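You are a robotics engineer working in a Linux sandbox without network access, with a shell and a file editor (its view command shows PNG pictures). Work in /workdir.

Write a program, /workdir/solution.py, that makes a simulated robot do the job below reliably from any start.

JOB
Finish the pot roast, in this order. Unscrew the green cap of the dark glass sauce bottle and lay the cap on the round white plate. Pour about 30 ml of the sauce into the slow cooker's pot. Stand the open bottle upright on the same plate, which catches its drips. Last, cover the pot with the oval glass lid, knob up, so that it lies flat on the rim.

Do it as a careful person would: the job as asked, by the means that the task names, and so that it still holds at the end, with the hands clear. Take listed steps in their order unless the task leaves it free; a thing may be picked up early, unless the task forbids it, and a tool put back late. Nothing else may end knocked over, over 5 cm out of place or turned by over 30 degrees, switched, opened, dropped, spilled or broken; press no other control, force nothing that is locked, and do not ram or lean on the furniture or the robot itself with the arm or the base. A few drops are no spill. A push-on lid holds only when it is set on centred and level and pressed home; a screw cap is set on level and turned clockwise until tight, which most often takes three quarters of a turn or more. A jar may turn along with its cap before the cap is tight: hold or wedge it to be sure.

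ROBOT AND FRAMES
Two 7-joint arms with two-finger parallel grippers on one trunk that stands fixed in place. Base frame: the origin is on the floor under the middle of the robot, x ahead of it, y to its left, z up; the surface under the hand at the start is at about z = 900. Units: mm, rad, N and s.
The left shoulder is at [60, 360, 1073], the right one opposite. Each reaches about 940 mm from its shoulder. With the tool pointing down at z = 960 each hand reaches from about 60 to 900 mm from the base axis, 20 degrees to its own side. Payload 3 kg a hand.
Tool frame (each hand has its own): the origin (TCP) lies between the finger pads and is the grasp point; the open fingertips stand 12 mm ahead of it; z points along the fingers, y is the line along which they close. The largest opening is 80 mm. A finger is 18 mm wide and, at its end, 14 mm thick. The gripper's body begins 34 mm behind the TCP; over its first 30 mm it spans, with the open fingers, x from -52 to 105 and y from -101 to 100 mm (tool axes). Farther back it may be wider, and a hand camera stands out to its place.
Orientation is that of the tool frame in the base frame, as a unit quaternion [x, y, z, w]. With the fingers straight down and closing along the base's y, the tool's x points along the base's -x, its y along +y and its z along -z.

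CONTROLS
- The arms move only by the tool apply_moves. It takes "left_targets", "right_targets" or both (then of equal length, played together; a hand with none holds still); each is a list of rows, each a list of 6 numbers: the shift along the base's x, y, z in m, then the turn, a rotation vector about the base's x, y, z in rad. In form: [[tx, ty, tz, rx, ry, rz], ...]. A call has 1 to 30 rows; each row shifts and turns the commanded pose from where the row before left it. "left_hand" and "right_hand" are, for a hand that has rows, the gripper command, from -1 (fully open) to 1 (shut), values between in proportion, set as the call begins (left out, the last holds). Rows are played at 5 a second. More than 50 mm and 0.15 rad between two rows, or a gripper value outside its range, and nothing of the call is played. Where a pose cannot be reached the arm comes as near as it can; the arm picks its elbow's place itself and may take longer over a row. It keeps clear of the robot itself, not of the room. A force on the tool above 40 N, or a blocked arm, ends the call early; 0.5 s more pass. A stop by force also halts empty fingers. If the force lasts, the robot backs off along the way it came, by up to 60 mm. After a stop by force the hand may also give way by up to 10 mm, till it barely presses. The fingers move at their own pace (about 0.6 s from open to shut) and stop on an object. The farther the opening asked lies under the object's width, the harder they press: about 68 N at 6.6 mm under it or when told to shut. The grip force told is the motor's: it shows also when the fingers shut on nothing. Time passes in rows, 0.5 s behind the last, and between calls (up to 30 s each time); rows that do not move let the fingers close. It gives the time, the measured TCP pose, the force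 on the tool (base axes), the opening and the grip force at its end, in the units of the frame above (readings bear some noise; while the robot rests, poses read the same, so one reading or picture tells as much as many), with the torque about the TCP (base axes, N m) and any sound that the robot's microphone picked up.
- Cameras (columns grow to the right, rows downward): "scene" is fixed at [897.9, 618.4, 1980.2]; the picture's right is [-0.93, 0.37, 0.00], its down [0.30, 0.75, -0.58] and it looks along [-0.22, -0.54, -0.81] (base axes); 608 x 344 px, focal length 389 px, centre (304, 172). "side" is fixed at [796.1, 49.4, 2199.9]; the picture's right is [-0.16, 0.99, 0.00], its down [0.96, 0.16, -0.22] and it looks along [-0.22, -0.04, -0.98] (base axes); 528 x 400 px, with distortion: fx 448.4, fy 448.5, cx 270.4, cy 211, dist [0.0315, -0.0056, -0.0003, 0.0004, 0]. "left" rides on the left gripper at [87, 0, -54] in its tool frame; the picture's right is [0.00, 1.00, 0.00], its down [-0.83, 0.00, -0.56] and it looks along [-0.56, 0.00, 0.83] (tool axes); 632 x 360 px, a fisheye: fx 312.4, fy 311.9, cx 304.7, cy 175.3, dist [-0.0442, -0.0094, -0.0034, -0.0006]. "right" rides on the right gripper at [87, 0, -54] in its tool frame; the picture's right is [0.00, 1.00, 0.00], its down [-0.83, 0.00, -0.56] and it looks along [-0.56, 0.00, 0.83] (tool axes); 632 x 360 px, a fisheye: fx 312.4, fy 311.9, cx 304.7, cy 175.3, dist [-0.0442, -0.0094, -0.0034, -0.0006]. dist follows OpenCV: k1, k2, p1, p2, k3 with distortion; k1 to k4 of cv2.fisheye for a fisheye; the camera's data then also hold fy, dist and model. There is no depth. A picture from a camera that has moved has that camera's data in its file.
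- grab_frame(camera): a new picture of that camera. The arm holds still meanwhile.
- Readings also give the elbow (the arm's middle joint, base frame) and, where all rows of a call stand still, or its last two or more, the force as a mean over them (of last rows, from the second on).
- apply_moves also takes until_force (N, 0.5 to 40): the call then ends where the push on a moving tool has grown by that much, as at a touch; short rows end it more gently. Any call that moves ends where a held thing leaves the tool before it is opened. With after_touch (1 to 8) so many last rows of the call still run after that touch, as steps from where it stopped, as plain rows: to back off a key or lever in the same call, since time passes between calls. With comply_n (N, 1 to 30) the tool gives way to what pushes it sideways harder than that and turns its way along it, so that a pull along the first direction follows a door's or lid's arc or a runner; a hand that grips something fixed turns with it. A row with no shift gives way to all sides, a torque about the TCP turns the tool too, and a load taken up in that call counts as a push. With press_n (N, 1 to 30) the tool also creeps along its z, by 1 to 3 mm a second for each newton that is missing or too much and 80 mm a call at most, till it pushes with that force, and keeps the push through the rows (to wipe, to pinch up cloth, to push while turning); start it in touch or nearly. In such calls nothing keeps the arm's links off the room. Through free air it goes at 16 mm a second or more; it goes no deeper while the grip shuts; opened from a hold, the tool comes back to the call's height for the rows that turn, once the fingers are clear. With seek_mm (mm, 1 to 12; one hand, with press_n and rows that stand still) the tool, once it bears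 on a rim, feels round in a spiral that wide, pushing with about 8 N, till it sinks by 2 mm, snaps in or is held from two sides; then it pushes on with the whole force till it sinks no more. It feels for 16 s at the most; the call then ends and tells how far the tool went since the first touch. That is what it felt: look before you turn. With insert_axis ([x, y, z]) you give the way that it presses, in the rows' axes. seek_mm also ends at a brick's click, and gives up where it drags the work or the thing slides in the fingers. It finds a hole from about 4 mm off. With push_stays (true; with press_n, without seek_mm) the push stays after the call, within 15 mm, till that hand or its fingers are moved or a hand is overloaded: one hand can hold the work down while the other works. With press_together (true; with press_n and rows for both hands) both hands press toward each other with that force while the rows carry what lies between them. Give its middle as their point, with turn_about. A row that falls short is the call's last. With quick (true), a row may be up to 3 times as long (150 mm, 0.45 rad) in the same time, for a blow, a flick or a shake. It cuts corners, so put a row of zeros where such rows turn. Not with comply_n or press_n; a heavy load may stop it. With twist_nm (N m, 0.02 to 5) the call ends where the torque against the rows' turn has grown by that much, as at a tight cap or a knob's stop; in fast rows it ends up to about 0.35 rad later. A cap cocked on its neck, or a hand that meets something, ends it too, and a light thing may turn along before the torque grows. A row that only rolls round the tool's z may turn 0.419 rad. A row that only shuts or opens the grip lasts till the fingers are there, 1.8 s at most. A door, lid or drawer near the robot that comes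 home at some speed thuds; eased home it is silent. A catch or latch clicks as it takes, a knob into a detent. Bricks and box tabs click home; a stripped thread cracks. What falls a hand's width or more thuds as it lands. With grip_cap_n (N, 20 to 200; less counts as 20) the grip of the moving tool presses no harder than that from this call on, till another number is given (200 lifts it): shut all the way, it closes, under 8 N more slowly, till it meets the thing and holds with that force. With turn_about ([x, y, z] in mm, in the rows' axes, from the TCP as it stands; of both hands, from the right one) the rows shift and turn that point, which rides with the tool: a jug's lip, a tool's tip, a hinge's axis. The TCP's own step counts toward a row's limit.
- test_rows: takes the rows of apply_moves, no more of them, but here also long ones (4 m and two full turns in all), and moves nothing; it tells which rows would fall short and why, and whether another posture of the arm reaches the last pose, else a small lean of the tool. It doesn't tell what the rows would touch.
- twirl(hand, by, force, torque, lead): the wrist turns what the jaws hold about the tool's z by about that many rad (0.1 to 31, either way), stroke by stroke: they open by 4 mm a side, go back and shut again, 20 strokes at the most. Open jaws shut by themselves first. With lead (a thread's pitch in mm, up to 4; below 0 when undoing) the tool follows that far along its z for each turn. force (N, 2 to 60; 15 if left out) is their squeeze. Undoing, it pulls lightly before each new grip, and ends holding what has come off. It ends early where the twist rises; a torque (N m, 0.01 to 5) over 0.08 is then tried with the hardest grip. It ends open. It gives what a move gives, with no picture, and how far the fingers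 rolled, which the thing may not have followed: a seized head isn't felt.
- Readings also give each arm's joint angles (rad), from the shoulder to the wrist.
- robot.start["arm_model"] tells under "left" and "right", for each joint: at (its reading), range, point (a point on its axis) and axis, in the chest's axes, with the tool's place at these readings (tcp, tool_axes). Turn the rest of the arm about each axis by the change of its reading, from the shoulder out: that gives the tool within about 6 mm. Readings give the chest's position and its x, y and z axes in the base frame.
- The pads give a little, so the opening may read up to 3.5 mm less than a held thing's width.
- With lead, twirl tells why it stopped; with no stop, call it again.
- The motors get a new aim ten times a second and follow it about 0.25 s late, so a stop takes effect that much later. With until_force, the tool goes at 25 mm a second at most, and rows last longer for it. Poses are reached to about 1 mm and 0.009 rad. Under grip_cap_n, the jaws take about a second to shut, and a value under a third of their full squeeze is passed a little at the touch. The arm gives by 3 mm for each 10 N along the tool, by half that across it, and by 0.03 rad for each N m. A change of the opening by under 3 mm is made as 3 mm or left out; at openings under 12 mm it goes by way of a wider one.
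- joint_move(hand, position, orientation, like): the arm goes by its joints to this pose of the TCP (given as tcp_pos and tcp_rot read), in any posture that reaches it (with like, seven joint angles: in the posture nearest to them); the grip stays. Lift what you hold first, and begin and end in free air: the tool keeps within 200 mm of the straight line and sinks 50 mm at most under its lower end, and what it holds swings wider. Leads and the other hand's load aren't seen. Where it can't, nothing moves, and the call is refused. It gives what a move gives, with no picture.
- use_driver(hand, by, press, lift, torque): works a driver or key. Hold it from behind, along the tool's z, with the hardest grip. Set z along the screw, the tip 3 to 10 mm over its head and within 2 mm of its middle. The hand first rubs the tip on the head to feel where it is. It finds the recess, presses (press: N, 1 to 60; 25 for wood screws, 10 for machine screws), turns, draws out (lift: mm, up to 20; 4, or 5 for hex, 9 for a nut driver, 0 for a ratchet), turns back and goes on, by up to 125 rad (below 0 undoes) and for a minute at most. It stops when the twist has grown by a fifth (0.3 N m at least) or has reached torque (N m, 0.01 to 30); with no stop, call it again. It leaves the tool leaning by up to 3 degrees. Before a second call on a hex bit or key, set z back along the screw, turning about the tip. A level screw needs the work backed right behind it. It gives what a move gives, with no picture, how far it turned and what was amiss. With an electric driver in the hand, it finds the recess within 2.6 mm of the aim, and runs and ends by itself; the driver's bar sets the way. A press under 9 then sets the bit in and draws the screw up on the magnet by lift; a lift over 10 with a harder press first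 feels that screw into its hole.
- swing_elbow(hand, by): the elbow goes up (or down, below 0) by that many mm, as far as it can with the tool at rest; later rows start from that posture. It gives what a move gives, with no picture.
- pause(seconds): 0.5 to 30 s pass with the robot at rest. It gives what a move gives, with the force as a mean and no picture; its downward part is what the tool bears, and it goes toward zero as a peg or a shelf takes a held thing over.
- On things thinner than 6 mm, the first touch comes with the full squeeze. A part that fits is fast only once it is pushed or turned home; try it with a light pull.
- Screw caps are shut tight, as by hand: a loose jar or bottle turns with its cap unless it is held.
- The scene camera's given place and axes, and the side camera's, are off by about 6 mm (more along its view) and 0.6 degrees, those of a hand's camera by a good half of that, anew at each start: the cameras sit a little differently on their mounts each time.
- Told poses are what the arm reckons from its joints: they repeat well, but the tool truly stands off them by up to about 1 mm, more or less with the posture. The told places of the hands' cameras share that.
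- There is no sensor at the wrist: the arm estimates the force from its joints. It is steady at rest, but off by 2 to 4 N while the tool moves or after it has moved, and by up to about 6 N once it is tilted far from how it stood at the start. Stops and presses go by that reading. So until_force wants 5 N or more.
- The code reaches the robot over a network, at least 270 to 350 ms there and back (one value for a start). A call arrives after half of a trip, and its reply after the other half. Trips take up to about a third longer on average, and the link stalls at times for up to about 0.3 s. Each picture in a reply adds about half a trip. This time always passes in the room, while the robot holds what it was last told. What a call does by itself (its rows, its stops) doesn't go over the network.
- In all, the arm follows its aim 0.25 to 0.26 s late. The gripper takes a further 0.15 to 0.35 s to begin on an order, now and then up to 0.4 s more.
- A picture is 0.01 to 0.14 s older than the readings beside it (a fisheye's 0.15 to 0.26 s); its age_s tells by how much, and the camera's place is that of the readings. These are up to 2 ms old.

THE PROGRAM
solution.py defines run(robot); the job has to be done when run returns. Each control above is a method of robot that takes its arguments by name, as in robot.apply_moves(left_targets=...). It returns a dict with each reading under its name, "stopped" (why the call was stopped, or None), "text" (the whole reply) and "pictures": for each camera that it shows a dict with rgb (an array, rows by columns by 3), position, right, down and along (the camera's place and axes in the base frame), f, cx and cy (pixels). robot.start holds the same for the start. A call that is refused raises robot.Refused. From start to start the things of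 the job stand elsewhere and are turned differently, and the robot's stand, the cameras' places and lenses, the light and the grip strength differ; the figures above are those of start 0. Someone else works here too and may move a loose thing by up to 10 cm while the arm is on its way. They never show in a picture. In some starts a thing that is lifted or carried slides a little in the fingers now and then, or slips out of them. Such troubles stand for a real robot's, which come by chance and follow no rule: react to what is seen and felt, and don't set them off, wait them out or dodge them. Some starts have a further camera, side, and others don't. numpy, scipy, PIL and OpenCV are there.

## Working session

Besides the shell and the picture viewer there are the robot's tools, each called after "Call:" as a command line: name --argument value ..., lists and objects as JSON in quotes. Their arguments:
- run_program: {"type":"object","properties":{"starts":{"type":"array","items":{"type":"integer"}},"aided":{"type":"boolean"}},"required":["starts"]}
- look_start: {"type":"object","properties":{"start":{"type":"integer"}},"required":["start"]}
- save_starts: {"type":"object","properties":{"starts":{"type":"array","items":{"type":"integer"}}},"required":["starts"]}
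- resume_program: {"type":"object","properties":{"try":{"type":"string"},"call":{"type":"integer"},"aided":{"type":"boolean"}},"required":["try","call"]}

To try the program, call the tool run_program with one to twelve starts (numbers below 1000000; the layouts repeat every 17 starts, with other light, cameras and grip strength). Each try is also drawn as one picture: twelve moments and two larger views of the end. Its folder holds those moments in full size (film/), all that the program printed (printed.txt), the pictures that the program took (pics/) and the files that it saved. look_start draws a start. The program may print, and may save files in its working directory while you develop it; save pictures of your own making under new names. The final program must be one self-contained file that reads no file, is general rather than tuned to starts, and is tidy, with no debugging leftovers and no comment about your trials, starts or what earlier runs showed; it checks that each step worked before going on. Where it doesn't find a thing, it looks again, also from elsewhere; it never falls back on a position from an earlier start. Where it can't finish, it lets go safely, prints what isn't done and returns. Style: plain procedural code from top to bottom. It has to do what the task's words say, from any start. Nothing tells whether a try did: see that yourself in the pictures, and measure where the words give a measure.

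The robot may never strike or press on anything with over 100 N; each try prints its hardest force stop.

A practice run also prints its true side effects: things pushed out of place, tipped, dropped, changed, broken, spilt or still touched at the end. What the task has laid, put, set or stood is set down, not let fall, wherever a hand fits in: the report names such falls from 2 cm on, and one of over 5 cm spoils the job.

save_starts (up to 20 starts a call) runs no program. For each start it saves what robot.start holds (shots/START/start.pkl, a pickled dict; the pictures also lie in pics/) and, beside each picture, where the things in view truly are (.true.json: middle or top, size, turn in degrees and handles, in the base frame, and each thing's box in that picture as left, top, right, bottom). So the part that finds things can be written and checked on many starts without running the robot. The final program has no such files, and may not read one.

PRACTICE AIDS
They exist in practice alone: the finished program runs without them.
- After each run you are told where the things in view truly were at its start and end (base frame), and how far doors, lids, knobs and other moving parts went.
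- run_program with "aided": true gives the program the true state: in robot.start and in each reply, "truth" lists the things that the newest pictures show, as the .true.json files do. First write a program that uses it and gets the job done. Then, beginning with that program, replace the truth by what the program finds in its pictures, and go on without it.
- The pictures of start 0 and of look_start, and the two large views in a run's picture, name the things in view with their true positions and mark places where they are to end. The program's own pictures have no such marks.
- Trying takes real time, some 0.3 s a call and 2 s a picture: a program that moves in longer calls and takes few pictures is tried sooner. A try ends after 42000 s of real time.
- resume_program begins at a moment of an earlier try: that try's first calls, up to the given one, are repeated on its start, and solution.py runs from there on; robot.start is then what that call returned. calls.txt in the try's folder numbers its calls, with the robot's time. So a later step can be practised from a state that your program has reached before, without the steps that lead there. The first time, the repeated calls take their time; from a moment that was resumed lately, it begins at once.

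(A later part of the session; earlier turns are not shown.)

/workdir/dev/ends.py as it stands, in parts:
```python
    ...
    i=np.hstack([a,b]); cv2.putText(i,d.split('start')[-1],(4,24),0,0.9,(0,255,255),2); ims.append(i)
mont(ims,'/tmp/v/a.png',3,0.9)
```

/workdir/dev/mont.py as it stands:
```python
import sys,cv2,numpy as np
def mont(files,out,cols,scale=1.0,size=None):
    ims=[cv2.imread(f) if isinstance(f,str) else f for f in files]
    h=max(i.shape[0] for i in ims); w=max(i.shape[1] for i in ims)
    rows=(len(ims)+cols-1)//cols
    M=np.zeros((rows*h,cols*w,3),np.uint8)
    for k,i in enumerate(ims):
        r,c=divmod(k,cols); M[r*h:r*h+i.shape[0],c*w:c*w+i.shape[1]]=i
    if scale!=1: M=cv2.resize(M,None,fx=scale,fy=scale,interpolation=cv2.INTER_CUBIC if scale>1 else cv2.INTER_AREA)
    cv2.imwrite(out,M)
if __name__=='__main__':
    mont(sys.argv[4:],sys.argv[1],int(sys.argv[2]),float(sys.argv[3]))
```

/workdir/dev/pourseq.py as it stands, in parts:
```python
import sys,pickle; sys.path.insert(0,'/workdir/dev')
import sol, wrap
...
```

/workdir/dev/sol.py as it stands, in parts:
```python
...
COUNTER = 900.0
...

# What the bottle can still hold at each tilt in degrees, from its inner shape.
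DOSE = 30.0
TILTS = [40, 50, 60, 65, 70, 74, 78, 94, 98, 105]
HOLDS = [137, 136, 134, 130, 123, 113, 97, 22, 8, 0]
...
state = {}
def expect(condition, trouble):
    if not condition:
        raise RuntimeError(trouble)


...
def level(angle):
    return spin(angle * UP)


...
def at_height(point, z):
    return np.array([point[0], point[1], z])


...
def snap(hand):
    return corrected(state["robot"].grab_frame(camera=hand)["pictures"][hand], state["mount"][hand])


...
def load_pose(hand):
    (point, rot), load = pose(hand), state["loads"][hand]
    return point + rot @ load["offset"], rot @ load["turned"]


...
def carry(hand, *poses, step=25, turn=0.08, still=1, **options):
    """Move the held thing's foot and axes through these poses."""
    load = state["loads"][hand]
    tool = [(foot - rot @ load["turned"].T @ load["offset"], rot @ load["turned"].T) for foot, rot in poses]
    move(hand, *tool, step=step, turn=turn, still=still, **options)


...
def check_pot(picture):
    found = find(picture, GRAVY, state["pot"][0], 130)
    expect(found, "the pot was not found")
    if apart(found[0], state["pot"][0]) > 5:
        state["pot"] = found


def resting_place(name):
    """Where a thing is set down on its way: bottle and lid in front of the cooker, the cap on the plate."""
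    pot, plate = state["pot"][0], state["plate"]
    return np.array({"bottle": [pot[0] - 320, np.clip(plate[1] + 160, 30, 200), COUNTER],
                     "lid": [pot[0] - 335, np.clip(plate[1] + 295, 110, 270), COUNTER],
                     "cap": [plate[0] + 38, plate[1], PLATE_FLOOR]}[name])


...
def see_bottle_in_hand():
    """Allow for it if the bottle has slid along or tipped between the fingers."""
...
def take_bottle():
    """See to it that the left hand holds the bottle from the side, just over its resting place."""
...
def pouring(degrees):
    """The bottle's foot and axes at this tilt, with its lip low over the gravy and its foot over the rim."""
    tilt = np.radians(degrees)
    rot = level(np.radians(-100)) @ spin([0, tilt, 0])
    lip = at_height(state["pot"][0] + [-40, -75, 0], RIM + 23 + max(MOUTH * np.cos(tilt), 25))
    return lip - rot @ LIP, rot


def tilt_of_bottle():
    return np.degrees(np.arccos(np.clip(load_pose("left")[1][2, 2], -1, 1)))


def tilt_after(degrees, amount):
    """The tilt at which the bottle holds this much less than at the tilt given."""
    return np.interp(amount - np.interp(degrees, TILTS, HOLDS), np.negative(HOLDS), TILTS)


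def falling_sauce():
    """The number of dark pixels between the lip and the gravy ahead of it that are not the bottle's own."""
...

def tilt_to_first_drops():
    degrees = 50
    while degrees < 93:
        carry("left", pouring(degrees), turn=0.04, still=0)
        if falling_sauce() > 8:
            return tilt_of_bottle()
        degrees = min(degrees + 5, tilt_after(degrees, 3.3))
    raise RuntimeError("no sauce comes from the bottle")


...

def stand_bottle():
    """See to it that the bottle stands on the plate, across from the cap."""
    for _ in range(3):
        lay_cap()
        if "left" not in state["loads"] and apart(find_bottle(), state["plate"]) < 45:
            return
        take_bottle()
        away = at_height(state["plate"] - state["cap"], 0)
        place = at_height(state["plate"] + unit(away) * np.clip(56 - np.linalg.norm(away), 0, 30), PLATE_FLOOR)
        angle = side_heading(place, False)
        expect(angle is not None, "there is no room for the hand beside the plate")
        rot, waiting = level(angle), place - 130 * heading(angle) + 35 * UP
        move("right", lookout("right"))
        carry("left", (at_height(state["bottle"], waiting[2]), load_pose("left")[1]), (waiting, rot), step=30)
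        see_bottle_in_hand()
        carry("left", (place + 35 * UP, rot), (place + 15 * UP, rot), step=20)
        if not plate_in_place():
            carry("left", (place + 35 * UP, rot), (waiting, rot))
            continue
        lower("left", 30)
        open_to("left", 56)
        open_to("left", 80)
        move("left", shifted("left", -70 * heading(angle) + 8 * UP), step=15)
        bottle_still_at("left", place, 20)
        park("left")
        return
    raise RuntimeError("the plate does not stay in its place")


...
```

Call:
run_program --starts '[41,42,43,44,45,46,47,48,49,50]' --aided true

```text
start 41: the program ran to its end; ended at 247 s after 166 calls; force stops 0; side effects: browning tipped; spilled 46 ml or g; browning is still touched; something was spilt; picture: runs/038_start41/film.png
truly, at the start (base frame, mm): browning sauce bottle middle [434.0, 246.0, 963.0], turned -159.0 degrees; side plate middle [461.0, -101.0, 910.0], turned 89.0 degrees; slow cooker pot middle [750.0, 150.0, 1036.0], turned -90.0 degrees; glass lid middle [742.0, -296.0, 938.0], turned -2.0 degrees; pot rim top [750.0, 150.0, 1092.0], turned -90.0 degrees; bottle cap middle [434.0, 246.0, 1021.0], turned -159.0 degrees; onion piece middle [674.0, 227.0, 1065.0], turned -162.0 degrees; onion piece middle [728.0, 279.0, 1066.0], turned -82.0 degrees; onion piece middle [669.0, 154.0, 1066.0], turned -6.0 degrees
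truly, at the end (base frame, mm): browning sauce bottle middle [410.0, 85.0, 1030.0], turned 158.0 degrees; side plate middle [461.0, -101.0, 910.0], turned 89.0 degrees; slow cooker pot middle [750.0, 150.0, 1036.0], turned -90.0 degrees; glass lid middle [742.0, -296.0, 938.0], turned -2.0 degrees; pot rim top [750.0, 150.0, 1092.0], turned -90.0 degrees; heat dial middle [586.0, 195.0, 972.0], turned to -60.0 degrees (shut -60.0, open 60.0); bottle cap middle [500.0, -101.0, 914.0], turned -1.0 degrees; onion piece middle [654.0, 115.0, 1066.0], turned -68.0 degrees; onion piece middle [665.0, 64.0, 1066.0], turned -67.0 degrees; onion piece middle [673.0, 103.0, 1066.0], turned -115.0 degrees; onion piece middle [669.0, 154.0, 1066.0], turned -6.0 degrees; carrot slice middle [677.0, 133.0, 1064.0], turned -122.0 degrees; garlic bit middle [684.0, 67.0, 1068.0], turned -163.0 degrees; garlic bit middle [686.0, 81.0, 1068.0], turned -48.0 degrees; onion piece middle [688.0, 100.0, 1066.0], turned 22.0 degrees; onion piece middle [689.0, 32.0, 1067.0], turned -42.0 degrees
truly, parts that move: heat dial turns from -60 (shut) to 60 (open) degrees: -60 at the start, -60 to -60 on the way, -60 at the end; clear key slides from 0 (shut) to 2 (open) mm: -0 at the start, -0 to -0 on the way, -0 at the end; timer key slides from 0 (shut) to 2 (open) mm: -0 at the start, -0 to -0 on the way, -0 at the end
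final 89.18 89.16

start 42: the program ran to its end; ended at 251 s after 163 calls; force stops 0; side effects: browning tipped; spilled 49 ml or g; browning is still touched; something was spilt; picture: runs/038_start42/film.png
truly, at the start (base frame, mm): browning sauce bottle middle [395.0, 227.0, 963.0], turned -27.0 degrees; side plate middle [358.0, -192.0, 910.0], turned 92.0 degrees; slow cooker pot middle [700.0, 200.0, 1036.0], turned -90.0 degrees; glass lid middle [692.0, -246.0, 938.0], turned -2.0 degrees; pot rim top [700.0, 200.0, 1092.0], turned -90.0 degrees; onion piece middle [624.0, 277.0, 1065.0], turned -162.0 degrees; onion piece middle [678.0, 329.0, 1066.0], turned -82.0 degrees; onion piece middle [619.0, 204.0, 1066.0], turned -6.0 degrees; bottle cap middle [395.0, 227.0, 1021.0], turned -27.0 degrees; onion piece middle [644.0, 182.0, 1066.0], turned -128.0 degrees; onion piece middle [658.0, 140.0, 1065.0], turned -114.0 degrees
truly, at the end (base frame, mm): browning sauce bottle middle [359.0, 88.0, 1030.0], turned 3.0 degrees; side plate middle [358.0, -192.0, 910.0], turned 92.0 degrees; slow cooker pot middle [700.0, 200.0, 1036.0], turned -90.0 degrees; glass lid middle [692.0, -246.0, 938.0], turned -2.0 degrees; pot rim top [700.0, 200.0, 1092.0], turned -90.0 degrees; heat dial middle [536.0, 245.0, 972.0], turned to -60.0 degrees (shut -60.0, open 60.0); onion piece middle [615.0, 114.0, 1066.0], turned -67.0 degrees; onion piece middle [604.0, 165.0, 1066.0], turned -68.0 degrees; onion piece middle [624.0, 152.0, 1066.0], turned -119.0 degrees; carrot slice middle [627.0, 183.0, 1064.0], turned -122.0 degrees; onion piece middle [644.0, 83.0, 1067.0], turned -81.0 degrees; onion piece middle [619.0, 204.0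, 1066.0], turned -6.0 degrees; onion piece middle [639.0, 145.0, 1066.0], turned -48.0 degrees; bottle cap middle [398.0, -190.0, 914.0], turned 128.0 degrees; onion piece middle [644.0, 182.0, 1067.0], turned -128.0 degrees; onion piece middle [663.0, 77.0, 1066.0], turned -30.0 degrees
truly, parts that move: heat dial turns from -60 (shut) to 60 (open) degrees: -60 at the start, -60 to -60 on the way, -60 at the end; timer key slides from 0 (shut) to 2 (open) mm: -0 at the start, -0 to -0 on the way, -0 at the end; clear key slides from 0 (shut) to 2 (open) mm: -0 at the start, -0 to -0 on the way, -0 at the end
final 88.47 88.52

start 43: the program ran to its end; ended at 298 s after 194 calls; force stops 0; side effects: browning tipped; spilled 44 ml or g; browning is still touched; something was spilt; picture: runs/038_start43/film.png
truly, at the start (base frame, mm): browning sauce bottle middle [553.0, -61.0, 963.0], turned -175.0 degrees; side plate middle [378.0, -167.0, 910.0], turned 108.0 degrees; slow cooker pot middle [750.0, 100.0, 1036.0], turned -90.0 degrees; glass lid middle [742.0, -346.0, 938.0], turned -2.0 degrees; pot rim top [750.0, 100.0, 1092.0], turned -90.0 degrees; onion piece middle [669.0, 104.0, 1066.0], turned -6.0 degrees; onion piece middle [674.0, 177.0, 1065.0], turned -162.0 degrees; onion piece middle [694.0, 82.0, 1066.0], turned -128.0 degrees; onion piece middle [728.0, 229.0, 1066.0], turned -82.0 degrees; onion piece middle [708.0, 40.0, 1065.0], turned -114.0 degrees; heat dial middle [586.0, 145.0, 972.0], turned to -60.0 degrees (shut -60.0, open 60.0); bottle cap middle [553.0, -61.0, 1021.0], turned -175.0 degrees; beef roast middle [749.0, 125.0, 1026.0], turned -91.0 degrees; carrot slice middle [820.0, 169.0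, 1064.0], turned -58.0 degrees; celery slice middle [779.0, 4.0, 1066.0], turned -87.0 degrees; onion piece middle [758.0, -32.0, 1065.0], turned -150.0 degrees
truly, at the end (base frame, mm): browning sauce bottle middle [411.0, 88.0, 1028.0], turned 163.0 degrees; side plate middle [378.0, -167.0, 910.0], turned 108.0 degrees; slow cooker pot middle [750.0, 100.0, 1036.0], turned -90.0 degrees; glass lid middle [742.0, -346.0, 938.0], turned -2.0 degrees; pot rim top [750.0, 100.0, 1092.0], turned -90.0 degrees; heat dial middle [586.0, 145.0, 972.0], turned to -60.0 degrees (shut -60.0, open 60.0); onion piece middle [654.0, 65.0, 1066.0], turned -68.0 degrees; onion piece middle [669.0, 104.0, 1066.0], turned -6.0 degrees; onion piece middle [665.0, 14.0, 1066.0], turned -67.0 degrees; onion piece middle [673.0, 53.0, 1066.0], turned -115.0 degrees; carrot slice middle [677.0, 83.0, 1064.0], turned -122.0 degrees; bottle cap middle [417.0, -172.0, 914.0], turned 26.0 degrees; onion piece middle [674.0, 177.0, 1066.0], turned -162.0 degrees; onion piece middle [687.0, 46.0, 1066.0], turned -28.0 degrees; garlic bit middle [686.0, 31.0, 1068.0], turned -48.0 degrees; garlic bit middle [684.0, 17.0, 1068.0], turned -159.0 degrees
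truly, parts that move: heat dial turns from -60 (shut) to 60 (open) degrees: -60 at the start, -60 to -60 on the way, -60 at the end; clear key slides from 0 (shut) to 2 (open) mm: -0 at the start, -0 to -0 on the way, -0 at the end; timer key slides from 0 (shut) to 2 (open) mm: -0 at the start, -0 to -0 on the way, -0 at the end
final 89.88 89.88

start 44: the program ran to its end; ended at 256 s after 175 calls; force stops 0; side effects: browning tipped; spilled 38 ml or g; browning is still touched; something was spilt; picture: runs/038_start44/film.png
truly, at the start (base frame, mm): browning sauce bottle middle [274.0, 157.0, 963.0], turned -150.0 degrees; side plate middle [323.0, -209.0, 910.0], turned 169.0 degrees; slow cooker pot middle [700.0, 200.0, 1036.0], turned -90.0 degrees; glass lid middle [692.0, -246.0, 938.0], turned -2.0 degrees; pot rim top [700.0, 200.0, 1092.0], turned -90.0 degrees; onion piece middle [624.0, 277.0, 1065.0], turned -162.0 degrees; onion piece middle [645.0, 314.0, 1065.0], turned -9.0 degrees; onion piece middle [647.0, 302.0, 1065.0], turned -1.0 degrees; onion piece middle [619.0, 204.0, 1066.0], turned -6.0 degrees; onion piece middle [673.0, 297.0, 1067.0], turned -43.0 degrees; onion piece middle [678.0, 329.0, 1066.0], turned -82.0 degrees; onion piece middle [644.0, 182.0, 1066.0], turned -128.0 degrees; onion piece middle [658.0, 140.0, 1065.0], turned -114.0 degrees; onion piece middle [643.0, 85.0, 1066.0], turned -67.0 degrees; carrot slice middle [770.0, 269.0, 1064.0], turned -58.0 degrees; onion piece middle [710.0, 144.0, 1065.0], turned -152.0 degrees
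truly, at the end (base frame, mm): browning sauce bottle middle [359.0, 87.0, 1031.0], turned 125.0 degrees; side plate middle [323.0, -209.0, 910.0], turned 169.0 degrees; slow cooker pot middle [700.0, 200.0, 1036.0], turned -90.0 degrees; glass lid middle [692.0, -246.0, 938.0], turned -2.0 degrees; pot rim top [700.0, 200.0, 1092.0], turned -90.0 degrees; heat dial middle [536.0, 245.0, 972.0], turned to -60.0 degrees (shut -60.0, open 60.0); onion piece middle [615.0, 114.0, 1066.0], turned -67.0 degrees; onion piece middle [604.0, 165.0, 1066.0], turned -68.0 degrees; onion piece middle [624.0, 153.0, 1066.0], turned -113.0 degrees; garlic bit middle [634.0, 117.0, 1068.0], turned -159.0 degrees; onion piece middle [641.0, 81.0, 1067.0], turned -54.0 degrees; carrot slice middle [627.0, 183.0, 1064.0], turned -122.0 degrees; onion piece middle [619.0, 204.0, 1066.0], turned -6.0 degrees; onion piece middle [639.0, 151.0, 1066.0], turned 16.0 degrees; onion piece middle [646.0, 139.0, 1066.0], turned -139.0 degrees; onion piece middle [644.0, 182.0, 1067.0], turned -128.0 degrees
truly, parts that move: heat dial turns from -60 (shut) to 60 (open) degrees: -60 at the start, -60 to -60 on the way, -60 at the end; clear key slides from 0 (shut) to 2 (open) mm: -0 at the start, -0 to -0 on the way, -0 at the end; timer key slides from 0 (shut) to 2 (open) mm: -0 at the start, -0 to -0 on the way, -0 at the end; crockery cupboard drawer slides from 0 (shut) to 475 (open) mm: 0 at the start, 0 to 0 on the way, 0 at the end
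final 91.29 90.86

start 45: the program ran to its end; ended at 231 s after 157 calls; force stops 0; side effects: browning tipped; spilled 57 ml or g; browning is still touched; something was spilt; picture: runs/038_start45/film.png
truly, at the start (base frame, mm): browning sauce bottle middle [512.0, -168.0, 963.0], turned -42.0 degrees; side plate middle [403.0, -355.0, 910.0], turned 17.0 degrees; slow cooker pot middle [750.0, 100.0, 1036.0], turned -90.0 degrees; glass lid middle [742.0, -346.0, 938.0], turned -2.0 degrees; pot rim top [750.0, 100.0, 1092.0], turned -90.0 degrees; bottle cap middle [512.0, -168.0, 1021.0], turned -41.0 degrees
truly, at the end (base frame, mm): browning sauce bottle middle [410.0, 85.0, 1029.0], turned 37.0 degrees; side plate middle [403.0, -355.0, 910.0], turned 17.0 degrees; slow cooker pot middle [750.0, 100.0, 1036.0], turned -90.0 degrees; glass lid middle [742.0, -346.0, 938.0], turned -2.0 degrees; pot rim top [750.0, 100.0, 1092.0], turned -90.0 degrees; heat dial middle [586.0, 145.0, 972.0], turned to -60.0 degrees (shut -60.0, open 60.0); onion piece middle [654.0, 65.0, 1066.0], turned -68.0 degrees; onion piece middle [669.0, 104.0, 1066.0], turned -6.0 degrees; onion piece middle [665.0, 14.0, 1066.0], turned -67.0 degrees; carrot slice middle [677.0, 83.0, 1064.0], turned -122.0 degrees; onion piece middle [674.0, 52.0, 1066.0], turned -118.0 degrees; onion piece middle [689.0, 66.0, 1067.0], turned -57.0 degrees; onion piece middle [674.0, 177.0, 1066.0], turned -162.0 degrees; garlic bit middle [684.0, 18.0, 1068.0], turned -152.0 degrees; onion piece middle [689.0, 47.0, 1066.0], turned -31.0 degrees; onion piece middle [694.0, 82.0, 1067.0], turned -128.0 degrees
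truly, parts that move: heat dial turns from -60 (shut) to 60 (open) degrees: -60 at the start, -60 to -60 on the way, -60 at the end; crockery cupboard drawer slides from 0 (shut) to 475 (open) mm: 0 at the start, 0 to 0 on the way, 0 at the end; clear key slides from 0 (shut) to 2 (open) mm: -0 at the start, -0 to -0 on the way, -0 at the end; timer key slides from 0 (shut) to 2 (open) mm: -0 at the start, -0 to -0 on the way, -0 at the end
final 87.07 86.85

start 46: the program ran to its end; ended at 279 s after 182 calls; force stops 0; side effects: browning tipped; spilled 53 ml or g; browning is still touched; something was spilt; picture: runs/038_start46/film.png
truly, at the start (base frame, mm): browning sauce bottle middle [529.0, 128.0, 963.0], turned -52.0 degrees; side plate middle [403.0, -279.0, 910.0], turned 53.0 degrees; slow cooker pot middle [750.0, 150.0, 1036.0], turned -90.0 degrees; glass lid middle [742.0, -296.0, 938.0], turned -2.0 degrees; pot rim top [750.0, 150.0, 1092.0], turned -90.0 degrees; bottle cap middle [529.0, 128.0, 1021.0], turned -52.0 degrees; onion piece middle [674.0, 227.0, 1065.0], turned -162.0 degrees; onion piece middle [669.0, 154.0, 1066.0], turned -6.0 degrees; onion piece middle [694.0, 132.0, 1066.0], turned -128.0 degrees; heat dial middle [586.0, 195.0, 972.0], turned to -60.0 degrees (shut -60.0, open 60.0); onion piece middle [728.0, 279.0, 1066.0], turned -82.0 degrees; onion piece middle [708.0, 90.0, 1065.0], turned -114.0 degrees
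truly, at the end (base frame, mm): browning sauce bottle middle [407.0, 86.0, 1030.0], turned 25.0 degrees; side plate middle [403.0, -279.0, 910.0], turned 53.0 degrees; slow cooker pot middle [750.0, 150.0, 1036.0], turned -90.0 degrees; glass lid middle [742.0, -296.0, 938.0], turned -2.0 degrees; pot rim top [750.0, 150.0, 1092.0], turned -90.0 degrees; heat dial middle [586.0, 195.0, 972.0], turned to -60.0 degrees (shut -60.0, open 60.0); onion piece middle [654.0, 115.0, 1066.0], turned -68.0 degrees; onion piece middle [665.0, 64.0, 1066.0], turned -67.0 degrees; garlic bit middle [671.0, 71.0, 1068.0], turned 159.0 degrees; onion piece middle [672.0, 103.0, 1066.0], turned -127.0 degrees; onion piece middle [669.0, 154.0, 1066.0], turned -6.0 degrees; carrot slice middle [677.0, 133.0, 1064.0], turned -122.0 degrees; onion piece middle [683.0, 93.0, 1067.0], turned -174.0 degrees; garlic bit middle [685.0, 69.0, 1069.0], turned 166.0 degrees; onion piece middle [690.0, 33.0, 1067.0], turned -65.0 degrees; onion piece middle [694.0, 132.0, 1067.0], turned -128.0 degrees
truly, parts that move: heat dial turns from -60 (shut) to 60 (open) degrees: -60 at the start, -60 to -60 on the way, -60 at the end; crockery cupboard drawer slides from 0 (shut) to 475 (open) mm: 0 at the start, 0 to 0 on the way, 0 at the end; timer key slides from 0 (shut) to 2 (open) mm: -0 at the start, -0 to -0 on the way, -0 at the end; clear key slides from 0 (shut) to 2 (open) mm: -0 at the start, -0 to -0 on the way, -0 at the end
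final 88.47 88.05

start 47: the program ran to its end; ended at 242 s after 154 calls; force stops 0; side effects: browning tipped; spilled 54 ml or g; browning is still touched; something was spilt; picture: runs/038_start47/film.png
truly, at the start (base frame, mm): browning sauce bottle middle [300.0, 139.0, 963.0], turned -168.0 degrees; side plate middle [384.0, -243.0, 910.0], turned 88.0 degrees; slow cooker pot middle [700.0, 100.0, 1036.0], turned -90.0 degrees; glass lid middle [692.0, -346.0, 938.0], turned -2.0 degrees; pot rim top [700.0, 100.0, 1092.0], turned -90.0 degrees; onion piece middle [624.0, 177.0, 1065.0], turned -162.0 degrees; onion piece middle [644.0, 82.0, 1066.0], turned -128.0 degrees; onion piece middle [619.0, 104.0, 1066.0], turned -6.0 degrees; bottle cap middle [300.0, 139.0, 1021.0], turned -168.0 degrees; onion piece middle [678.0, 229.0, 1066.0], turned -82.0 degrees; onion piece middle [746.0, 23.0, 1065.0], turned -45.0 degrees
truly, at the end (base frame, mm): browning sauce bottle middle [359.0, 84.0, 1029.0], turned 142.0 degrees; side plate middle [384.0, -243.0, 910.0], turned 88.0 degrees; slow cooker pot middle [700.0, 100.0, 1036.0], turned -90.0 degrees; glass lid middle [692.0, -346.0, 938.0], turned -2.0 degrees; pot rim top [700.0, 100.0, 1092.0], turned -90.0 degrees; heat dial middle [536.0, 145.0, 972.0], turned to -60.0 degrees (shut -60.0, open 60.0); onion piece middle [604.0, 65.0, 1066.0], turned -68.0 degrees; onion piece middle [619.0, 104.0, 1066.0], turned -6.0 degrees; onion piece middle [615.0, 14.0, 1066.0], turned -67.0 degrees; carrot slice middle [627.0, 83.0, 1064.0], turned -122.0 degrees; onion piece middle [625.0, 52.0, 1066.0], turned -118.0 degrees; onion piece middle [624.0, 177.0, 1066.0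], turned -162.0 degrees; onion piece middle [639.0, 47.0, 1066.0], turned -33.0 degrees; garlic bit middle [634.0, 17.0, 1068.0], turned -159.0 degrees; onion piece middle [644.0, 82.0, 1067.0], turned -128.0 degrees; onion piece middle [643.0, -16.0, 1066.0], turned -63.0 degrees
truly, parts that move: heat dial turns from -60 (shut) to 60 (open) degrees: -60 at the start, -60 to -60 on the way, -60 at the end; clear key slides from 0 (shut) to 2 (open) mm: -0 at the start, -0 to -0 on the way, -0 at the end; timer key slides from 0 (shut) to 2 (open) mm: -0 at the start, -0 to -0 on the way, -0 at the end
final 86.36 86.6

start 48: the program ran to its end; ended at 220 s after 145 calls; force stops 0; side effects: browning tipped; spilled 52 ml or g; browning is still touched; something was spilt; picture: runs/038_start48/film.png
truly, at the start (base frame, mm): browning sauce bottle middle [440.0, 104.0, 963.0], turned -36.0 degrees; side plate middle [368.0, -162.0, 910.0], turned -174.0 degrees; slow cooker pot middle [750.0, 150.0, 1036.0], turned -90.0 degrees; glass lid middle [742.0, -296.0, 938.0], turned -2.0 degrees; pot rim top [750.0, 150.0, 1092.0], turned -90.0 degrees; onion piece middle [674.0, 227.0, 1065.0], turned -162.0 degrees; onion piece middle [669.0, 154.0, 1066.0], turned -6.0 degrees; onion piece middle [694.0, 132.0, 1066.0], turned -128.0 degrees; onion piece middle [728.0, 279.0, 1066.0], turned -82.0 degrees; onion piece middle [708.0, 90.0, 1065.0], turned -114.0 degrees; onion piece middle [693.0, 35.0, 1066.0], turned -67.0 degrees; bottle cap middle [440.0, 104.0, 1021.0], turned -36.0 degrees; beef roast middle [749.0, 175.0, 1026.0], turned -91.0 degrees; heat dial middle [586.0, 195.0, 972.0], turned to -60.0 degrees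 (shut -60.0, open 60.0); carrot slice middle [820.0, 219.0, 1064.0], turned -58.0 degrees; celery slice middle [829.0, 175.0, 1066.0], turned -145.0 degrees
truly, at the end (base frame, mm): browning sauce bottle middle [406.0, 85.0, 1031.0], turned 16.0 degrees; side plate middle [368.0, -162.0, 910.0], turned -174.0 degrees; slow cooker pot middle [750.0, 150.0, 1036.0], turned -90.0 degrees; glass lid middle [742.0, -296.0, 938.0], turned -2.0 degrees; pot rim top [750.0, 150.0, 1092.0], turned -90.0 degrees; heat dial middle [586.0, 195.0, 972.0], turned to -60.0 degrees (shut -60.0, open 60.0); onion piece middle [654.0, 115.0, 1066.0], turned -68.0 degrees; onion piece middle [665.0, 64.0, 1066.0], turned -67.0 degrees; bottle cap middle [404.0, -161.0, 914.0], turned 125.0 degrees; onion piece middle [674.0, 102.0, 1066.0], turned -117.0 degrees; garlic bit middle [674.0, 46.0, 1068.0], turned -73.0 degrees; onion piece middle [669.0, 154.0, 1066.0], turned -6.0 degrees; carrot slice middle [677.0, 133.0, 1064.0], turned -122.0 degrees; onion piece middle [682.0, 54.0, 1066.0], turned 104.0 degrees; garlic bit middle [683.0, 69.0, 1068.0], turned -131.0 degrees; onion piece middle [690.0, 100.0, 1066.0], turned -11.0 degrees
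truly, parts that move: heat dial turns from -60 (shut) to 60 (open) degrees: -60 at the start, -60 to -60 on the way, -60 at the end; timer key slides from 0 (shut) to 2 (open) mm: -0 at the start, -0 to -0 on the way, -0 at the end; clear key slides from 0 (shut) to 2 (open) mm: -0 at the start, -0 to -0 on the way, -0 at the end
final 84.25 83.67

start 49: the program ran to its end; ended at 264 s after 178 calls; force stops 0; side effects: browning tipped; spilled 37 ml or g; browning is still touched; something was spilt; picture: runs/038_start49/film.png
truly, at the start (base frame, mm): browning sauce bottle middle [411.0, -101.0, 963.0], turned -113.0 degrees; side plate middle [378.0, -307.0, 910.0], turned 62.0 degrees; slow cooker pot middle [750.0, 100.0, 1036.0], turned -90.0 degrees; glass lid middle [742.0, -346.0, 938.0], turned -2.0 degrees; pot rim top [750.0, 100.0, 1092.0], turned -90.0 degrees; bottle cap middle [411.0, -101.0, 1021.0], turned -113.0 degrees; onion piece middle [669.0, 104.0, 1066.0], turned -6.0 degrees; onion piece middle [674.0, 177.0, 1065.0], turned -162.0 degrees; onion piece middle [694.0, 82.0, 1066.0], turned -128.0 degrees; onion piece middle [708.0, 40.0, 1065.0], turned -114.0 degrees; heat dial middle [586.0, 145.0, 972.0], turned to -60.0 degrees (shut -60.0, open 60.0)
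truly, at the end (base frame, mm): browning sauce bottle middle [409.0, 86.0, 1032.0], turned 116.0 degrees; side plate middle [378.0, -307.0, 910.0], turned 62.0 degrees; slow cooker pot middle [750.0, 100.0, 1036.0], turned -90.0 degrees; glass lid middle [742.0, -346.0, 938.0], turned -2.0 degrees; pot rim top [750.0, 100.0, 1092.0], turned -90.0 degrees; heat dial middle [586.0, 145.0, 972.0], turned to -60.0 degrees (shut -60.0, open 60.0); onion piece middle [654.0, 65.0, 1066.0], turned -68.0 degrees; onion piece middle [669.0, 104.0, 1066.0], turned -6.0 degrees; onion piece middle [665.0, 14.0, 1066.0], turned -67.0 degrees; carrot slice middle [677.0, 83.0, 1064.0], turned -122.0 degrees; onion piece middle [676.0, 53.0, 1066.0], turned -110.0 degrees; garlic bit middle [676.0, 21.0, 1069.0], turned -147.0 degrees; garlic bit middle [680.0, 19.0, 1069.0], turned -141.0 degrees; garlic bit middle [676.0, -4.0, 1068.0], turned -73.0 degrees; onion piece middle [674.0, 177.0, 1066.0], turned -162.0 degrees; garlic bit middle [686.0, 31.0, 1068.0], turned -47.0 degrees
truly, parts that move: heat dial turns from -60 (shut) to 60 (open) degrees: -60 at the start, -60 to -60 on the way, -60 at the end; crockery cupboard drawer slides from 0 (shut) to 475 (open) mm: 0 at the start, 0 to 0 on the way, 0 at the end; clear key slides from 0 (shut) to 2 (open) mm: -0 at the start, -0 to -0 on the way, -0 at the end; timer key slides from 0 (shut) to 2 (open) mm: -0 at the start, -0 to -0 on the way, -0 at the end
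final 91.99 91.64

start 50: the program ran to its end; ended at 302 s after 190 calls; force stops 0; side effects: browning tipped; spilled 43 ml or g; browning is still touched; something was spilt; picture: runs/038_start50/film.png
truly, at the start (base frame, mm): browning sauce bottle middle [531.0, 226.0, 963.0], turned 76.0 degrees; side plate middle [377.0, -118.0, 910.0], turned 9.0 degrees; slow cooker pot middle [750.0, 200.0, 1036.0], turned -90.0 degrees; glass lid middle [742.0, -246.0, 938.0], turned -2.0 degrees; pot rim top [750.0, 200.0, 1092.0], turned -90.0 degrees; bottle cap middle [531.0, 226.0, 1021.0], turned 76.0 degrees; onion piece middle [674.0, 277.0, 1065.0], turned -162.0 degrees; onion piece middle [669.0, 204.0, 1066.0], turned -6.0 degrees; onion piece middle [728.0, 329.0, 1066.0], turned -82.0 degrees; onion piece middle [694.0, 182.0, 1066.0], turned -128.0 degrees; heat dial middle [586.0, 245.0, 972.0], turned to -60.0 degrees (shut -60.0, open 60.0); onion piece middle [708.0, 140.0, 1065.0], turned -114.0 degrees; onion piece middle [758.0, 68.0, 1065.0], turned -150.0 degrees
truly, at the end (base frame, mm): browning sauce bottle middle [408.0, 87.0, 1029.0], turned -75.0 degrees; side plate middle [377.0, -118.0, 910.0], turned 9.0 degrees; slow cooker pot middle [750.0, 200.0, 1036.0], turned -90.0 degrees; glass lid middle [742.0, -246.0, 938.0], turned -2.0 degrees; pot rim top [750.0, 200.0, 1092.0], turned -90.0 degrees; bottle cap middle [415.0, -118.0, 914.0], turned -115.0 degrees; heat dial middle [586.0, 245.0, 972.0], turned to -60.0 degrees (shut -60.0, open 60.0); onion piece middle [665.0, 114.0, 1066.0], turned -67.0 degrees; onion piece middle [654.0, 165.0, 1066.0], turned -68.0 degrees; garlic bit middle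 [683.0, 129.0, 1068.0], turned -169.0 degrees; onion piece middle [689.0, 82.0, 1067.0], turned -7.0 degrees; carrot slice middle [677.0, 183.0, 1064.0], turned -122.0 degrees; onion piece middle [669.0, 204.0, 1066.0], turned -6.0 degrees; onion piece middle [696.0, 97.0, 1066.0], turned 81.0 degrees; onion piece middle [689.0, 148.0, 1066.0], turned -15.0 degrees; onion piece middle [694.0, 182.0, 1067.0], turned -128.0 degrees
truly, parts that move: heat dial turns from -60 (shut) to 60 (open) degrees: -60 at the start, -60 to -60 on the way, -60 at the end; clear key slides from 0 (shut) to 2 (open) mm: -0 at the start, -0 to -0 on the way, -0 at the end; timer key slides from 0 (shut) to 2 (open) mm: -0 at the start, -0 to -0 on the way, -0 at the end
final 89.88 89.7
```

```bash
cd /workdir; cp dev/sol_v3.py solution.py
cat > dev/seqlib.py <<'E'
import sys,pickle,glob; sys.path.insert(0,'/workdir/dev')
import numpy as np, sol, cv2, data
FILL=dict(zip(range(41,51),[71,78,71,65,81,82,81,81,66,73])); FILL.update({17:60,18:74,20:64,21:73,22:82,23:60,24:62,0:85})
REST={('038',s):r for s,r in zip(range(41,51),[46,49,44,38,57,53,54,52,37,43])}
def load(run,s):
    R=pickle.load(open(f'/workdir/runs/{run}_start{s}/seq.pkl','rb')); fin=[r for r in R if 'final' in r][0]; R=[r for r in R if 'pic' in r]
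    for r in R: r['pic']=data.fix(r['pic'])
    top=max(fin['final'],max(r['tilt'] for r in R))
    onset=top-(FILL[s]-REST[run,s])/4.7
    return R,onset,top
E
cat > /tmp/t7.py <<'E'
import sys; sys.path.insert(0,'/workdir/dev')
from seqlib import *
from mont import mont
for k in REST:
    R,on,top=load(*k)
    print(k[1],'fill',FILL[k[1]],'onset',round(on,1),'fill+4.7(on-82)',round(FILL[k[1]]+4.7*(on-82),1))
    out={}
    for r in R:
        if r['deg']>76: out.setdefault(round(r['tilt']-on,1),[]).append(r['count'])
    print('   ',' '.join(f"{t}:{'/'.join(map(str,c))}" for t,c in out.items() if t>-4.5))
R,on,top=load('038',48); ims=[]
for r in R:
    if r['deg']>76.5:
        i=r['pic']['rgb'][0:200,170:440,::-1].copy(); cv2.putText(i,f"{r['tilt']:.1f} n={r['count']}",(3,190),0,0.7,(0,255,255),2); ims.append(i)
mont(ims[:18],'/tmp/v/a.png',6,0.95)
E
OMP_NUM_THREADS=1 python3 /tmp/t7.py
```

```text
41 fill 71 onset 83.8 fill+4.7(on-82) 79.7
    -4.2:0/0 -3.2:0/0 -2.6:0/0 -2.0:0/0 -0.9:0/14 -0.3:42/24 0.3:69/721 1.0:39/9 1.7:219/295 2.5:239/382 3.2:255/193
42 fill 78 onset 82.4 fill+4.7(on-82) 79.6
    -3.8:0/0 -3.0:0/0 -2.2:0/0 -1.3:0/0 -0.9:0/0 -0.3:32/0 0.5:0/1 1.4:176/72 1.8:326/194 2.5:417/417 3.2:331/389 4.0:457/360
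43 fill 71 onset 84.1 fill+4.7(on-82) 81.1
    -4.3:0/0 -3.7:0/0 -2.9:0/0 -2.1:0/0 -1.4:0/0 -0.8:0/30 0.1:34/111 0.5:17/144 1.1:124/184 1.8:445/288 2.9:123/320 3.4:360/530
44 fill 65 onset 85.1 fill+4.7(on-82) 79.7
    -4.4:0/0 -4.1:0/0 -3.0:0/0 -2.7:0/0 -1.6:0/0 -1.3:0/0 -0.3:7/18 0.4:103/335 1.4:231/390 1.8:550/443 2.7:88/126 3.0:89/91 3.9:489/409
45 fill 81 onset 81.7 fill+4.7(on-82) 79.8
    -3.8:0/0 -3.1:0/0 -2.6:0/0 -1.6:0/0 -1.0:0/23 -0.1:16/0 0.4:89/115 0.8:179/106 1.6:160/246 2.3:374/341 3.2:639/565
46 fill 82 onset 81.9 fill+4.7(on-82) 81.4
    -3.5:0/0 -2.7:0/0 -2.0:0/0 -1.2:0/0 -1.0:0/0 -0.0:10/17 0.6:18/8 1.4:55/61 2.0:290/196 2.8:523/232 3.4:199/131 4.1:372/304
47 fill 81 onset 80.9 fill+4.7(on-82) 75.6
    -4.0:0/0 -3.0:0/0 -2.4:0/0 -1.5:0/0 -1.1:0/11 -0.4:43/46 0.5:55/49 1.3:103/44 1.6:49/32 2.7:348/206 3.2:301/130
48 fill 81 onset 77.5 fill+4.7(on-82) 59.9
    -1.5:0/0 -0.8:0/0 0.1:0/104 0.8:12/13 1.6:192/138 2.4:208/127 2.7:49/22 3.6:263/85 4.2:277/132
49 fill 66 onset 85.5 fill+4.7(on-82) 82.3
    -4.2:0/0 -3.6:0/0 -3.0:0/0 -2.0:0/0 -1.6:0/0 -0.7:0/0 -0.0:24/3 0.5:124/125 1.4:156/296 2.0:217/437 2.7:292/363 3.3:329/425 4.0:171/363
50 fill 73 onset 83.3 fill+4.7(on-82) 79.2
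    -4.0:0/0 -3.5:0/0 -2.5:0/0 -2.1:0/0 -1.2:0/0 -0.5:6/6 0.3:55/103 0.7:95/93 1.7:258/87 2.3:90/110 2.7:108/87 3.8:243/245 4.1:208/260
```

View /tmp/v/a.png

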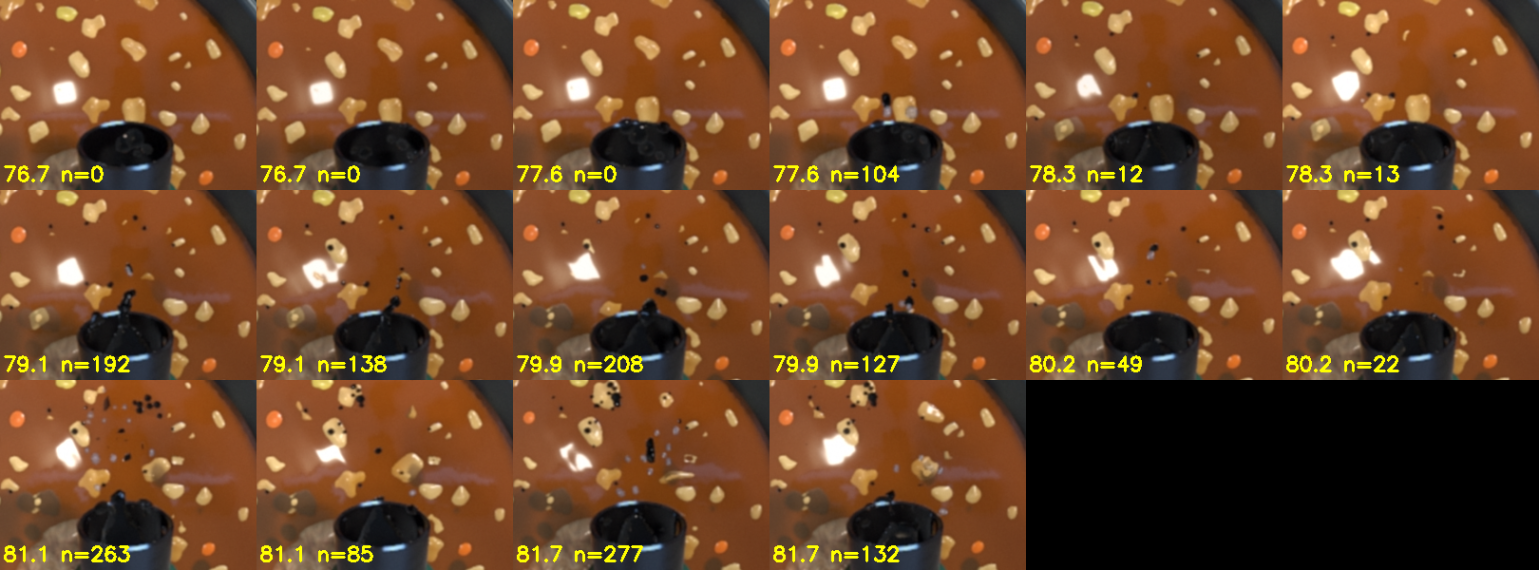

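```bash
cd /workdir; cat > /tmp/t8.py <<'E'
import sys; sys.path.insert(0,'/workdir/dev')
from seqlib import *
D=[]
for k in REST:
    R,on,top=load(*k); steps={}
    for r in R:
        if r['deg']>72: steps.setdefault((r['deg'],r['tilt']),[]).append(r['count'])
    D.append((on,[(d,t,c) for (d,t),c in steps.items()]))
def rep(name,f):
    e=np.array([f(S)-on for on,S in D]); print(f'{name:34s} mean {e.mean():5.2f} sd {e.std(ddof=1):.2f} deg = {4.7*e.std(ddof=1):.1f} ml',np.round(e-e.mean(),1))
rep('first >8, pic 1',lambda S:next(t for d,t,c in S if c[0]>8))
rep('first >8, either',lambda S:next(t for d,t,c in S if max(c)>8))
for th in (20,50,100,200,400):
    def f(S):
        cum=np.cumsum([np.mean(c) for d,t,c in S]); T=[t for d,t,c in S]; i=np.argmax(cum>th)
        return np.interp(th,cum[i-1:i+1],T[i-1:i+1])
    rep(f'cumulative {th}',f)
for N in (10,25,50,100):
  for more in (2,3,4):
    def f(S):
        i=next(i for i,(d,t,c) in enumerate(S) if max(c)>8); S=S[max(0,i-1):i+more+1]
        w=[np.mean(np.minimum(np.array(c)/N,1)) for d,t,c in S]
        base=S[-1][0]+np.mean([t-d for d,t,c in S])
        return base-0.7*sum(w)
    rep(f'area cap {N} more {more}',f)
for cap in (50,100):
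  for need in (1,1.5,2,3):
    def f(S):
        cum=np.cumsum([np.mean(np.minimum(np.array(c)/cap,1)) for d,t,c in S]); T=[t for d,t,c in S]; i=np.argmax(cum>=need)
        return T[i]-0.7*cum[i]
    rep(f'cap {cap} until sum {need}',f)
E
OMP_NUM_THREADS=1 python3 /tmp/t8.py
```

```text
first >8, pic 1                    mean  0.02 sd 0.38 deg = 1.8 ml [-0.3 -0.4  0.   0.4 -0.1 -0.1 -0.5  0.8 -0.   0.3]
first >8, either                   mean -0.42 sd 0.51 deg = 2.4 ml [-0.5  0.1 -0.4  0.1 -0.6  0.4 -0.7  0.5  0.4  0.7]
cumulative 20                      mean -0.27 sd 0.47 deg = 2.2 ml [-0.4  0.8 -0.5  0.   0.1  0.6 -0.6 -0.2  0.3 -0.1]
cumulative 50                      mean  0.05 sd 0.47 deg = 2.2 ml [-0.4  0.7 -0.5 -0.2 -0.   0.9 -0.5 -0.   0.1 -0.1]
cumulative 100                     mean  0.48 sd 0.52 deg = 2.4 ml [-0.7  0.6 -0.4 -0.5 -0.2  0.9 -0.   0.5 -0.2 -0.1]
cumulative 200                     mean  0.90 sd 0.58 deg = 2.7 ml [-1.   0.6 -0.3 -0.6 -0.3  0.8  0.6  0.5 -0.2 -0.1]
cumulative 400                     mean  1.58 sd 0.69 deg = 3.3 ml [-1.4  0.2 -0.3 -0.7 -0.3  0.6  0.8  0.8 -0.1  0.4]
area cap 10 more 2                 mean -0.80 sd 0.49 deg = 2.3 ml [-0.6  0.9 -0.3 -0.1 -0.1  0.1 -0.5  0.6  0.3 -0.1]
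area cap 10 more 3                 mean -0.80 sd 0.48 deg = 2.3 ml [-0.6  0.9 -0.4 -0.1 -0.2  0.1 -0.5  0.6  0.3 -0.1]
area cap 10 more 4                 mean -0.82 sd 0.48 deg = 2.3 ml [-0.6  0.9 -0.4 -0.  -0.2  0.1 -0.5  0.6  0.3 -0.2]
area cap 25 more 2                 mean -0.58 sd 0.50 deg = 2.4 ml [-0.7  0.7 -0.4 -0.1 -0.2  0.4 -0.6  0.7  0.1 -0.1]
area cap 25 more 3                 mean -0.57 sd 0.48 deg = 2.2 ml [-0.5  0.7 -0.5 -0.1 -0.3  0.4 -0.5  0.7  0.1 -0.1]
area cap 25 more 4                 mean -0.58 sd 0.49 deg = 2.3 ml [-0.5  0.7 -0.5 -0.  -0.3  0.5 -0.6  0.7  0.1 -0.1]
area cap 50 more 2                 mean -0.36 sd 0.48 deg = 2.3 ml [-0.6  0.6 -0.3 -0.1 -0.1  0.6 -0.6  0.6  0.1 -0.2]
area cap 50 more 3                 mean -0.33 sd 0.44 deg = 2.1 ml [-0.3  0.6 -0.4 -0.1 -0.2  0.6 -0.6  0.6  0.1 -0.3]
area cap 50 more 4                 mean -0.31 sd 0.46 deg = 2.2 ml [-0.3  0.6 -0.4 -0.1 -0.3  0.6 -0.5  0.8  0.1 -0.3]
area cap 100 more 2                mean -0.08 sd 0.44 deg = 2.1 ml [-0.5  0.6 -0.3 -0.3 -0.2  0.8 -0.2  0.5 -0.1 -0.2]
area cap 100 more 3                mean -0.01 sd 0.40 deg = 1.9 ml [-0.   0.5 -0.4 -0.4 -0.4  0.7 -0.1  0.4 -0.1 -0.3]
area cap 100 more 4                mean  0.07 sd 0.47 deg = 2.2 ml [-0.1  0.4 -0.5 -0.4 -0.5  0.7  0.2  0.7 -0.2 -0.3]
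cap 50 until sum 1                 mean -0.38 sd 0.56 deg = 2.6 ml [-0.6  0.8 -0.4 -0.1 -0.1  0.7 -0.8  0.7 -0.  -0.1]
cap 50 until sum 1.5               mean -0.41 sd 0.53 deg = 2.5 ml [-0.6  0.5 -0.4  0.2 -0.5  0.7 -0.5  0.7  0.2 -0.4]
cap 50 until sum 2                 mean -0.36 sd 0.50 deg = 2.3 ml [-0.2  0.5 -0.5  0.1 -0.5  0.6 -0.4  0.8  0.1 -0.5]
cap 50 until sum 3                 mean -0.38 sd 0.47 deg = 2.2 ml [-0.2  0.5 -0.5 -0.1 -0.4  0.7 -0.6  0.6  0.1 -0.1]
cap 100 until sum 1                mean -0.12 sd 0.52 deg = 2.4 ml [-0.5  0.8 -0.4 -0.3 -0.2  0.9 -0.1  0.5 -0.2 -0.5]
cap 100 until sum 1.5              mean -0.06 sd 0.47 deg = 2.2 ml [ 0.   0.4 -0.5 -0.1 -0.6  0.8  0.1  0.5 -0.1 -0.5]
cap 100 until sum 2                mean -0.01 sd 0.45 deg = 2.1 ml [-0.   0.3 -0.6 -0.1 -0.7  0.8  0.1  0.5 -0.1 -0.2]
cap 100 until sum 3                mean  0.05 sd 0.54 deg = 2.5 ml [-0.   0.3 -0.6 -0.5 -0.7  0.7  0.5  0.8 -0.2 -0.3]
```

```bash
cd /workdir; python3 - <<'E'
p='/workdir/dev/sol.py'; s=open(p).read()
a=s.index('def tilt_to_first_drops():'); b=s.index('def stand_bottle():')
new='''def start_the_flow():
    """Tilt in small steps until the sauce runs well, which tells the fill, and note the tilt that completes the dose."""
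    degrees, flow, poured = 50, 0, 0
    while poured < 2 * SIP:
        expect(degrees < 96, "no sauce comes from the bottle")
        carry("left", pouring(degrees), turn=0.04, still=0)
        flow = max(0.7 * flow, np.mean([min(falling_sauce() / 80, 1) for _ in range(1 + (degrees > 72))]))
        poured += flow * SIP
        if poured > SIP / 2:
            state["last tilt"] = tilt_after(tilt_of_bottle(), DOSE - poured)
        degrees = min(degrees + 5, tilt_after(degrees, SIP))


def pour():
    take_bottle()
    foot, rot = load_pose("left")
    carry("left", (at_height(foot, 1150), rot), pouring(25), pouring(40), step=30)
    try:
        see_bottle_in_hand()
        check_pot(snap("left"))
        if state["last tilt"] is None:
            start_the_flow()
        else:
            carry("left", pouring(60), pouring(tilt_after(state["last tilt"], -DOSE)), turn=0.04)
        carry("left", pouring(state["last tilt"]), turn=0.015, still=20)
    finally:
        if "left" in state["loads"]:
            carry("left", *[pouring(min(degrees, tilt_of_bottle())) for degrees in (60, 45, 25)], step=30, turn=0.1, still=0)
    carry("left", *[(at_height(resting_place("bottle"), z), level(-np.pi / 2)) for z in (1150, COUNTER + 20)], step=30)


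'''
s=s[:a]+new+s[b:]
old='''# What the bottle can still hold at each tilt in degrees, from its inner shape.
DOSE = 30.0
'''
new='''# The amount to pour, what one small step of tilt lets out, and what the bottle can still hold at each tilt in degrees.
DOSE = 30.0
SIP = 3.3
'''
assert old in s; s=s.replace(old,new)
open(p,'w').write(s)
E
cat > /tmp/t9.py <<'E'
import sys; sys.path.insert(0,'/workdir/dev')
from seqlib import *
D=[]
for k in REST:
    R,on,top=load(*k); steps={}
    for r in R: steps.setdefault((r['deg'],r['tilt']),[]).append(r['count'])
    D.append((on,[(d,t,c) for (d,t),c in steps.items()]))
print('largest count before the onset:',[max(max(c) for d,t,c in S if t<on-1.3) for on,S in D])
for keep in (0,0.7,1):
  for cap in (60,80,100):
    e=[]
    for on,S in D:
        flow=p=0
        for d,t,c in S:
            flow=max(keep*flow,np.mean(np.minimum(np.array(c)/cap,1))); p+=3.3*flow
            if p>=6.6: break
        e.append((sol.tilt_after(t,30-p)-on)*4.7)
    e=np.array(e); print(keep,cap,round(e.mean(),1),round(e.std(ddof=1),1),np.round(e))
E
OMP_NUM_THREADS=1 python3 /tmp/t9.py
```

```text
largest count before the onset: [0, 0, 0, 0, 0, 0, 0, 0, 0, 0]
0 60 28.7 2.2 [28. 31. 26. 29. 26. 32. 28. 32. 29. 26.]
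0 80 29.5 2.1 [29. 31. 27. 29. 26. 33. 29. 32. 29. 29.]
0 100 30.0 2.1 [30. 32. 27. 29. 27. 34. 30. 32. 29. 29.]
0.7 60 28.5 2.2 [27. 30. 26. 29. 26. 32. 28. 32. 29. 26.]
0.7 80 29.3 2.0 [28. 31. 27. 29. 26. 33. 29. 32. 29. 29.]
0.7 100 29.8 2.0 [29. 31. 27. 29. 27. 34. 30. 32. 29. 29.]
1 60 28.2 2.2 [26. 30. 26. 29. 26. 32. 28. 31. 29. 26.]
1 80 29.0 2.0 [27. 31. 27. 29. 26. 33. 29. 31. 29. 29.]
1 100 29.4 2.1 [28. 31. 27. 29. 27. 34. 29. 31. 29. 29.]
```

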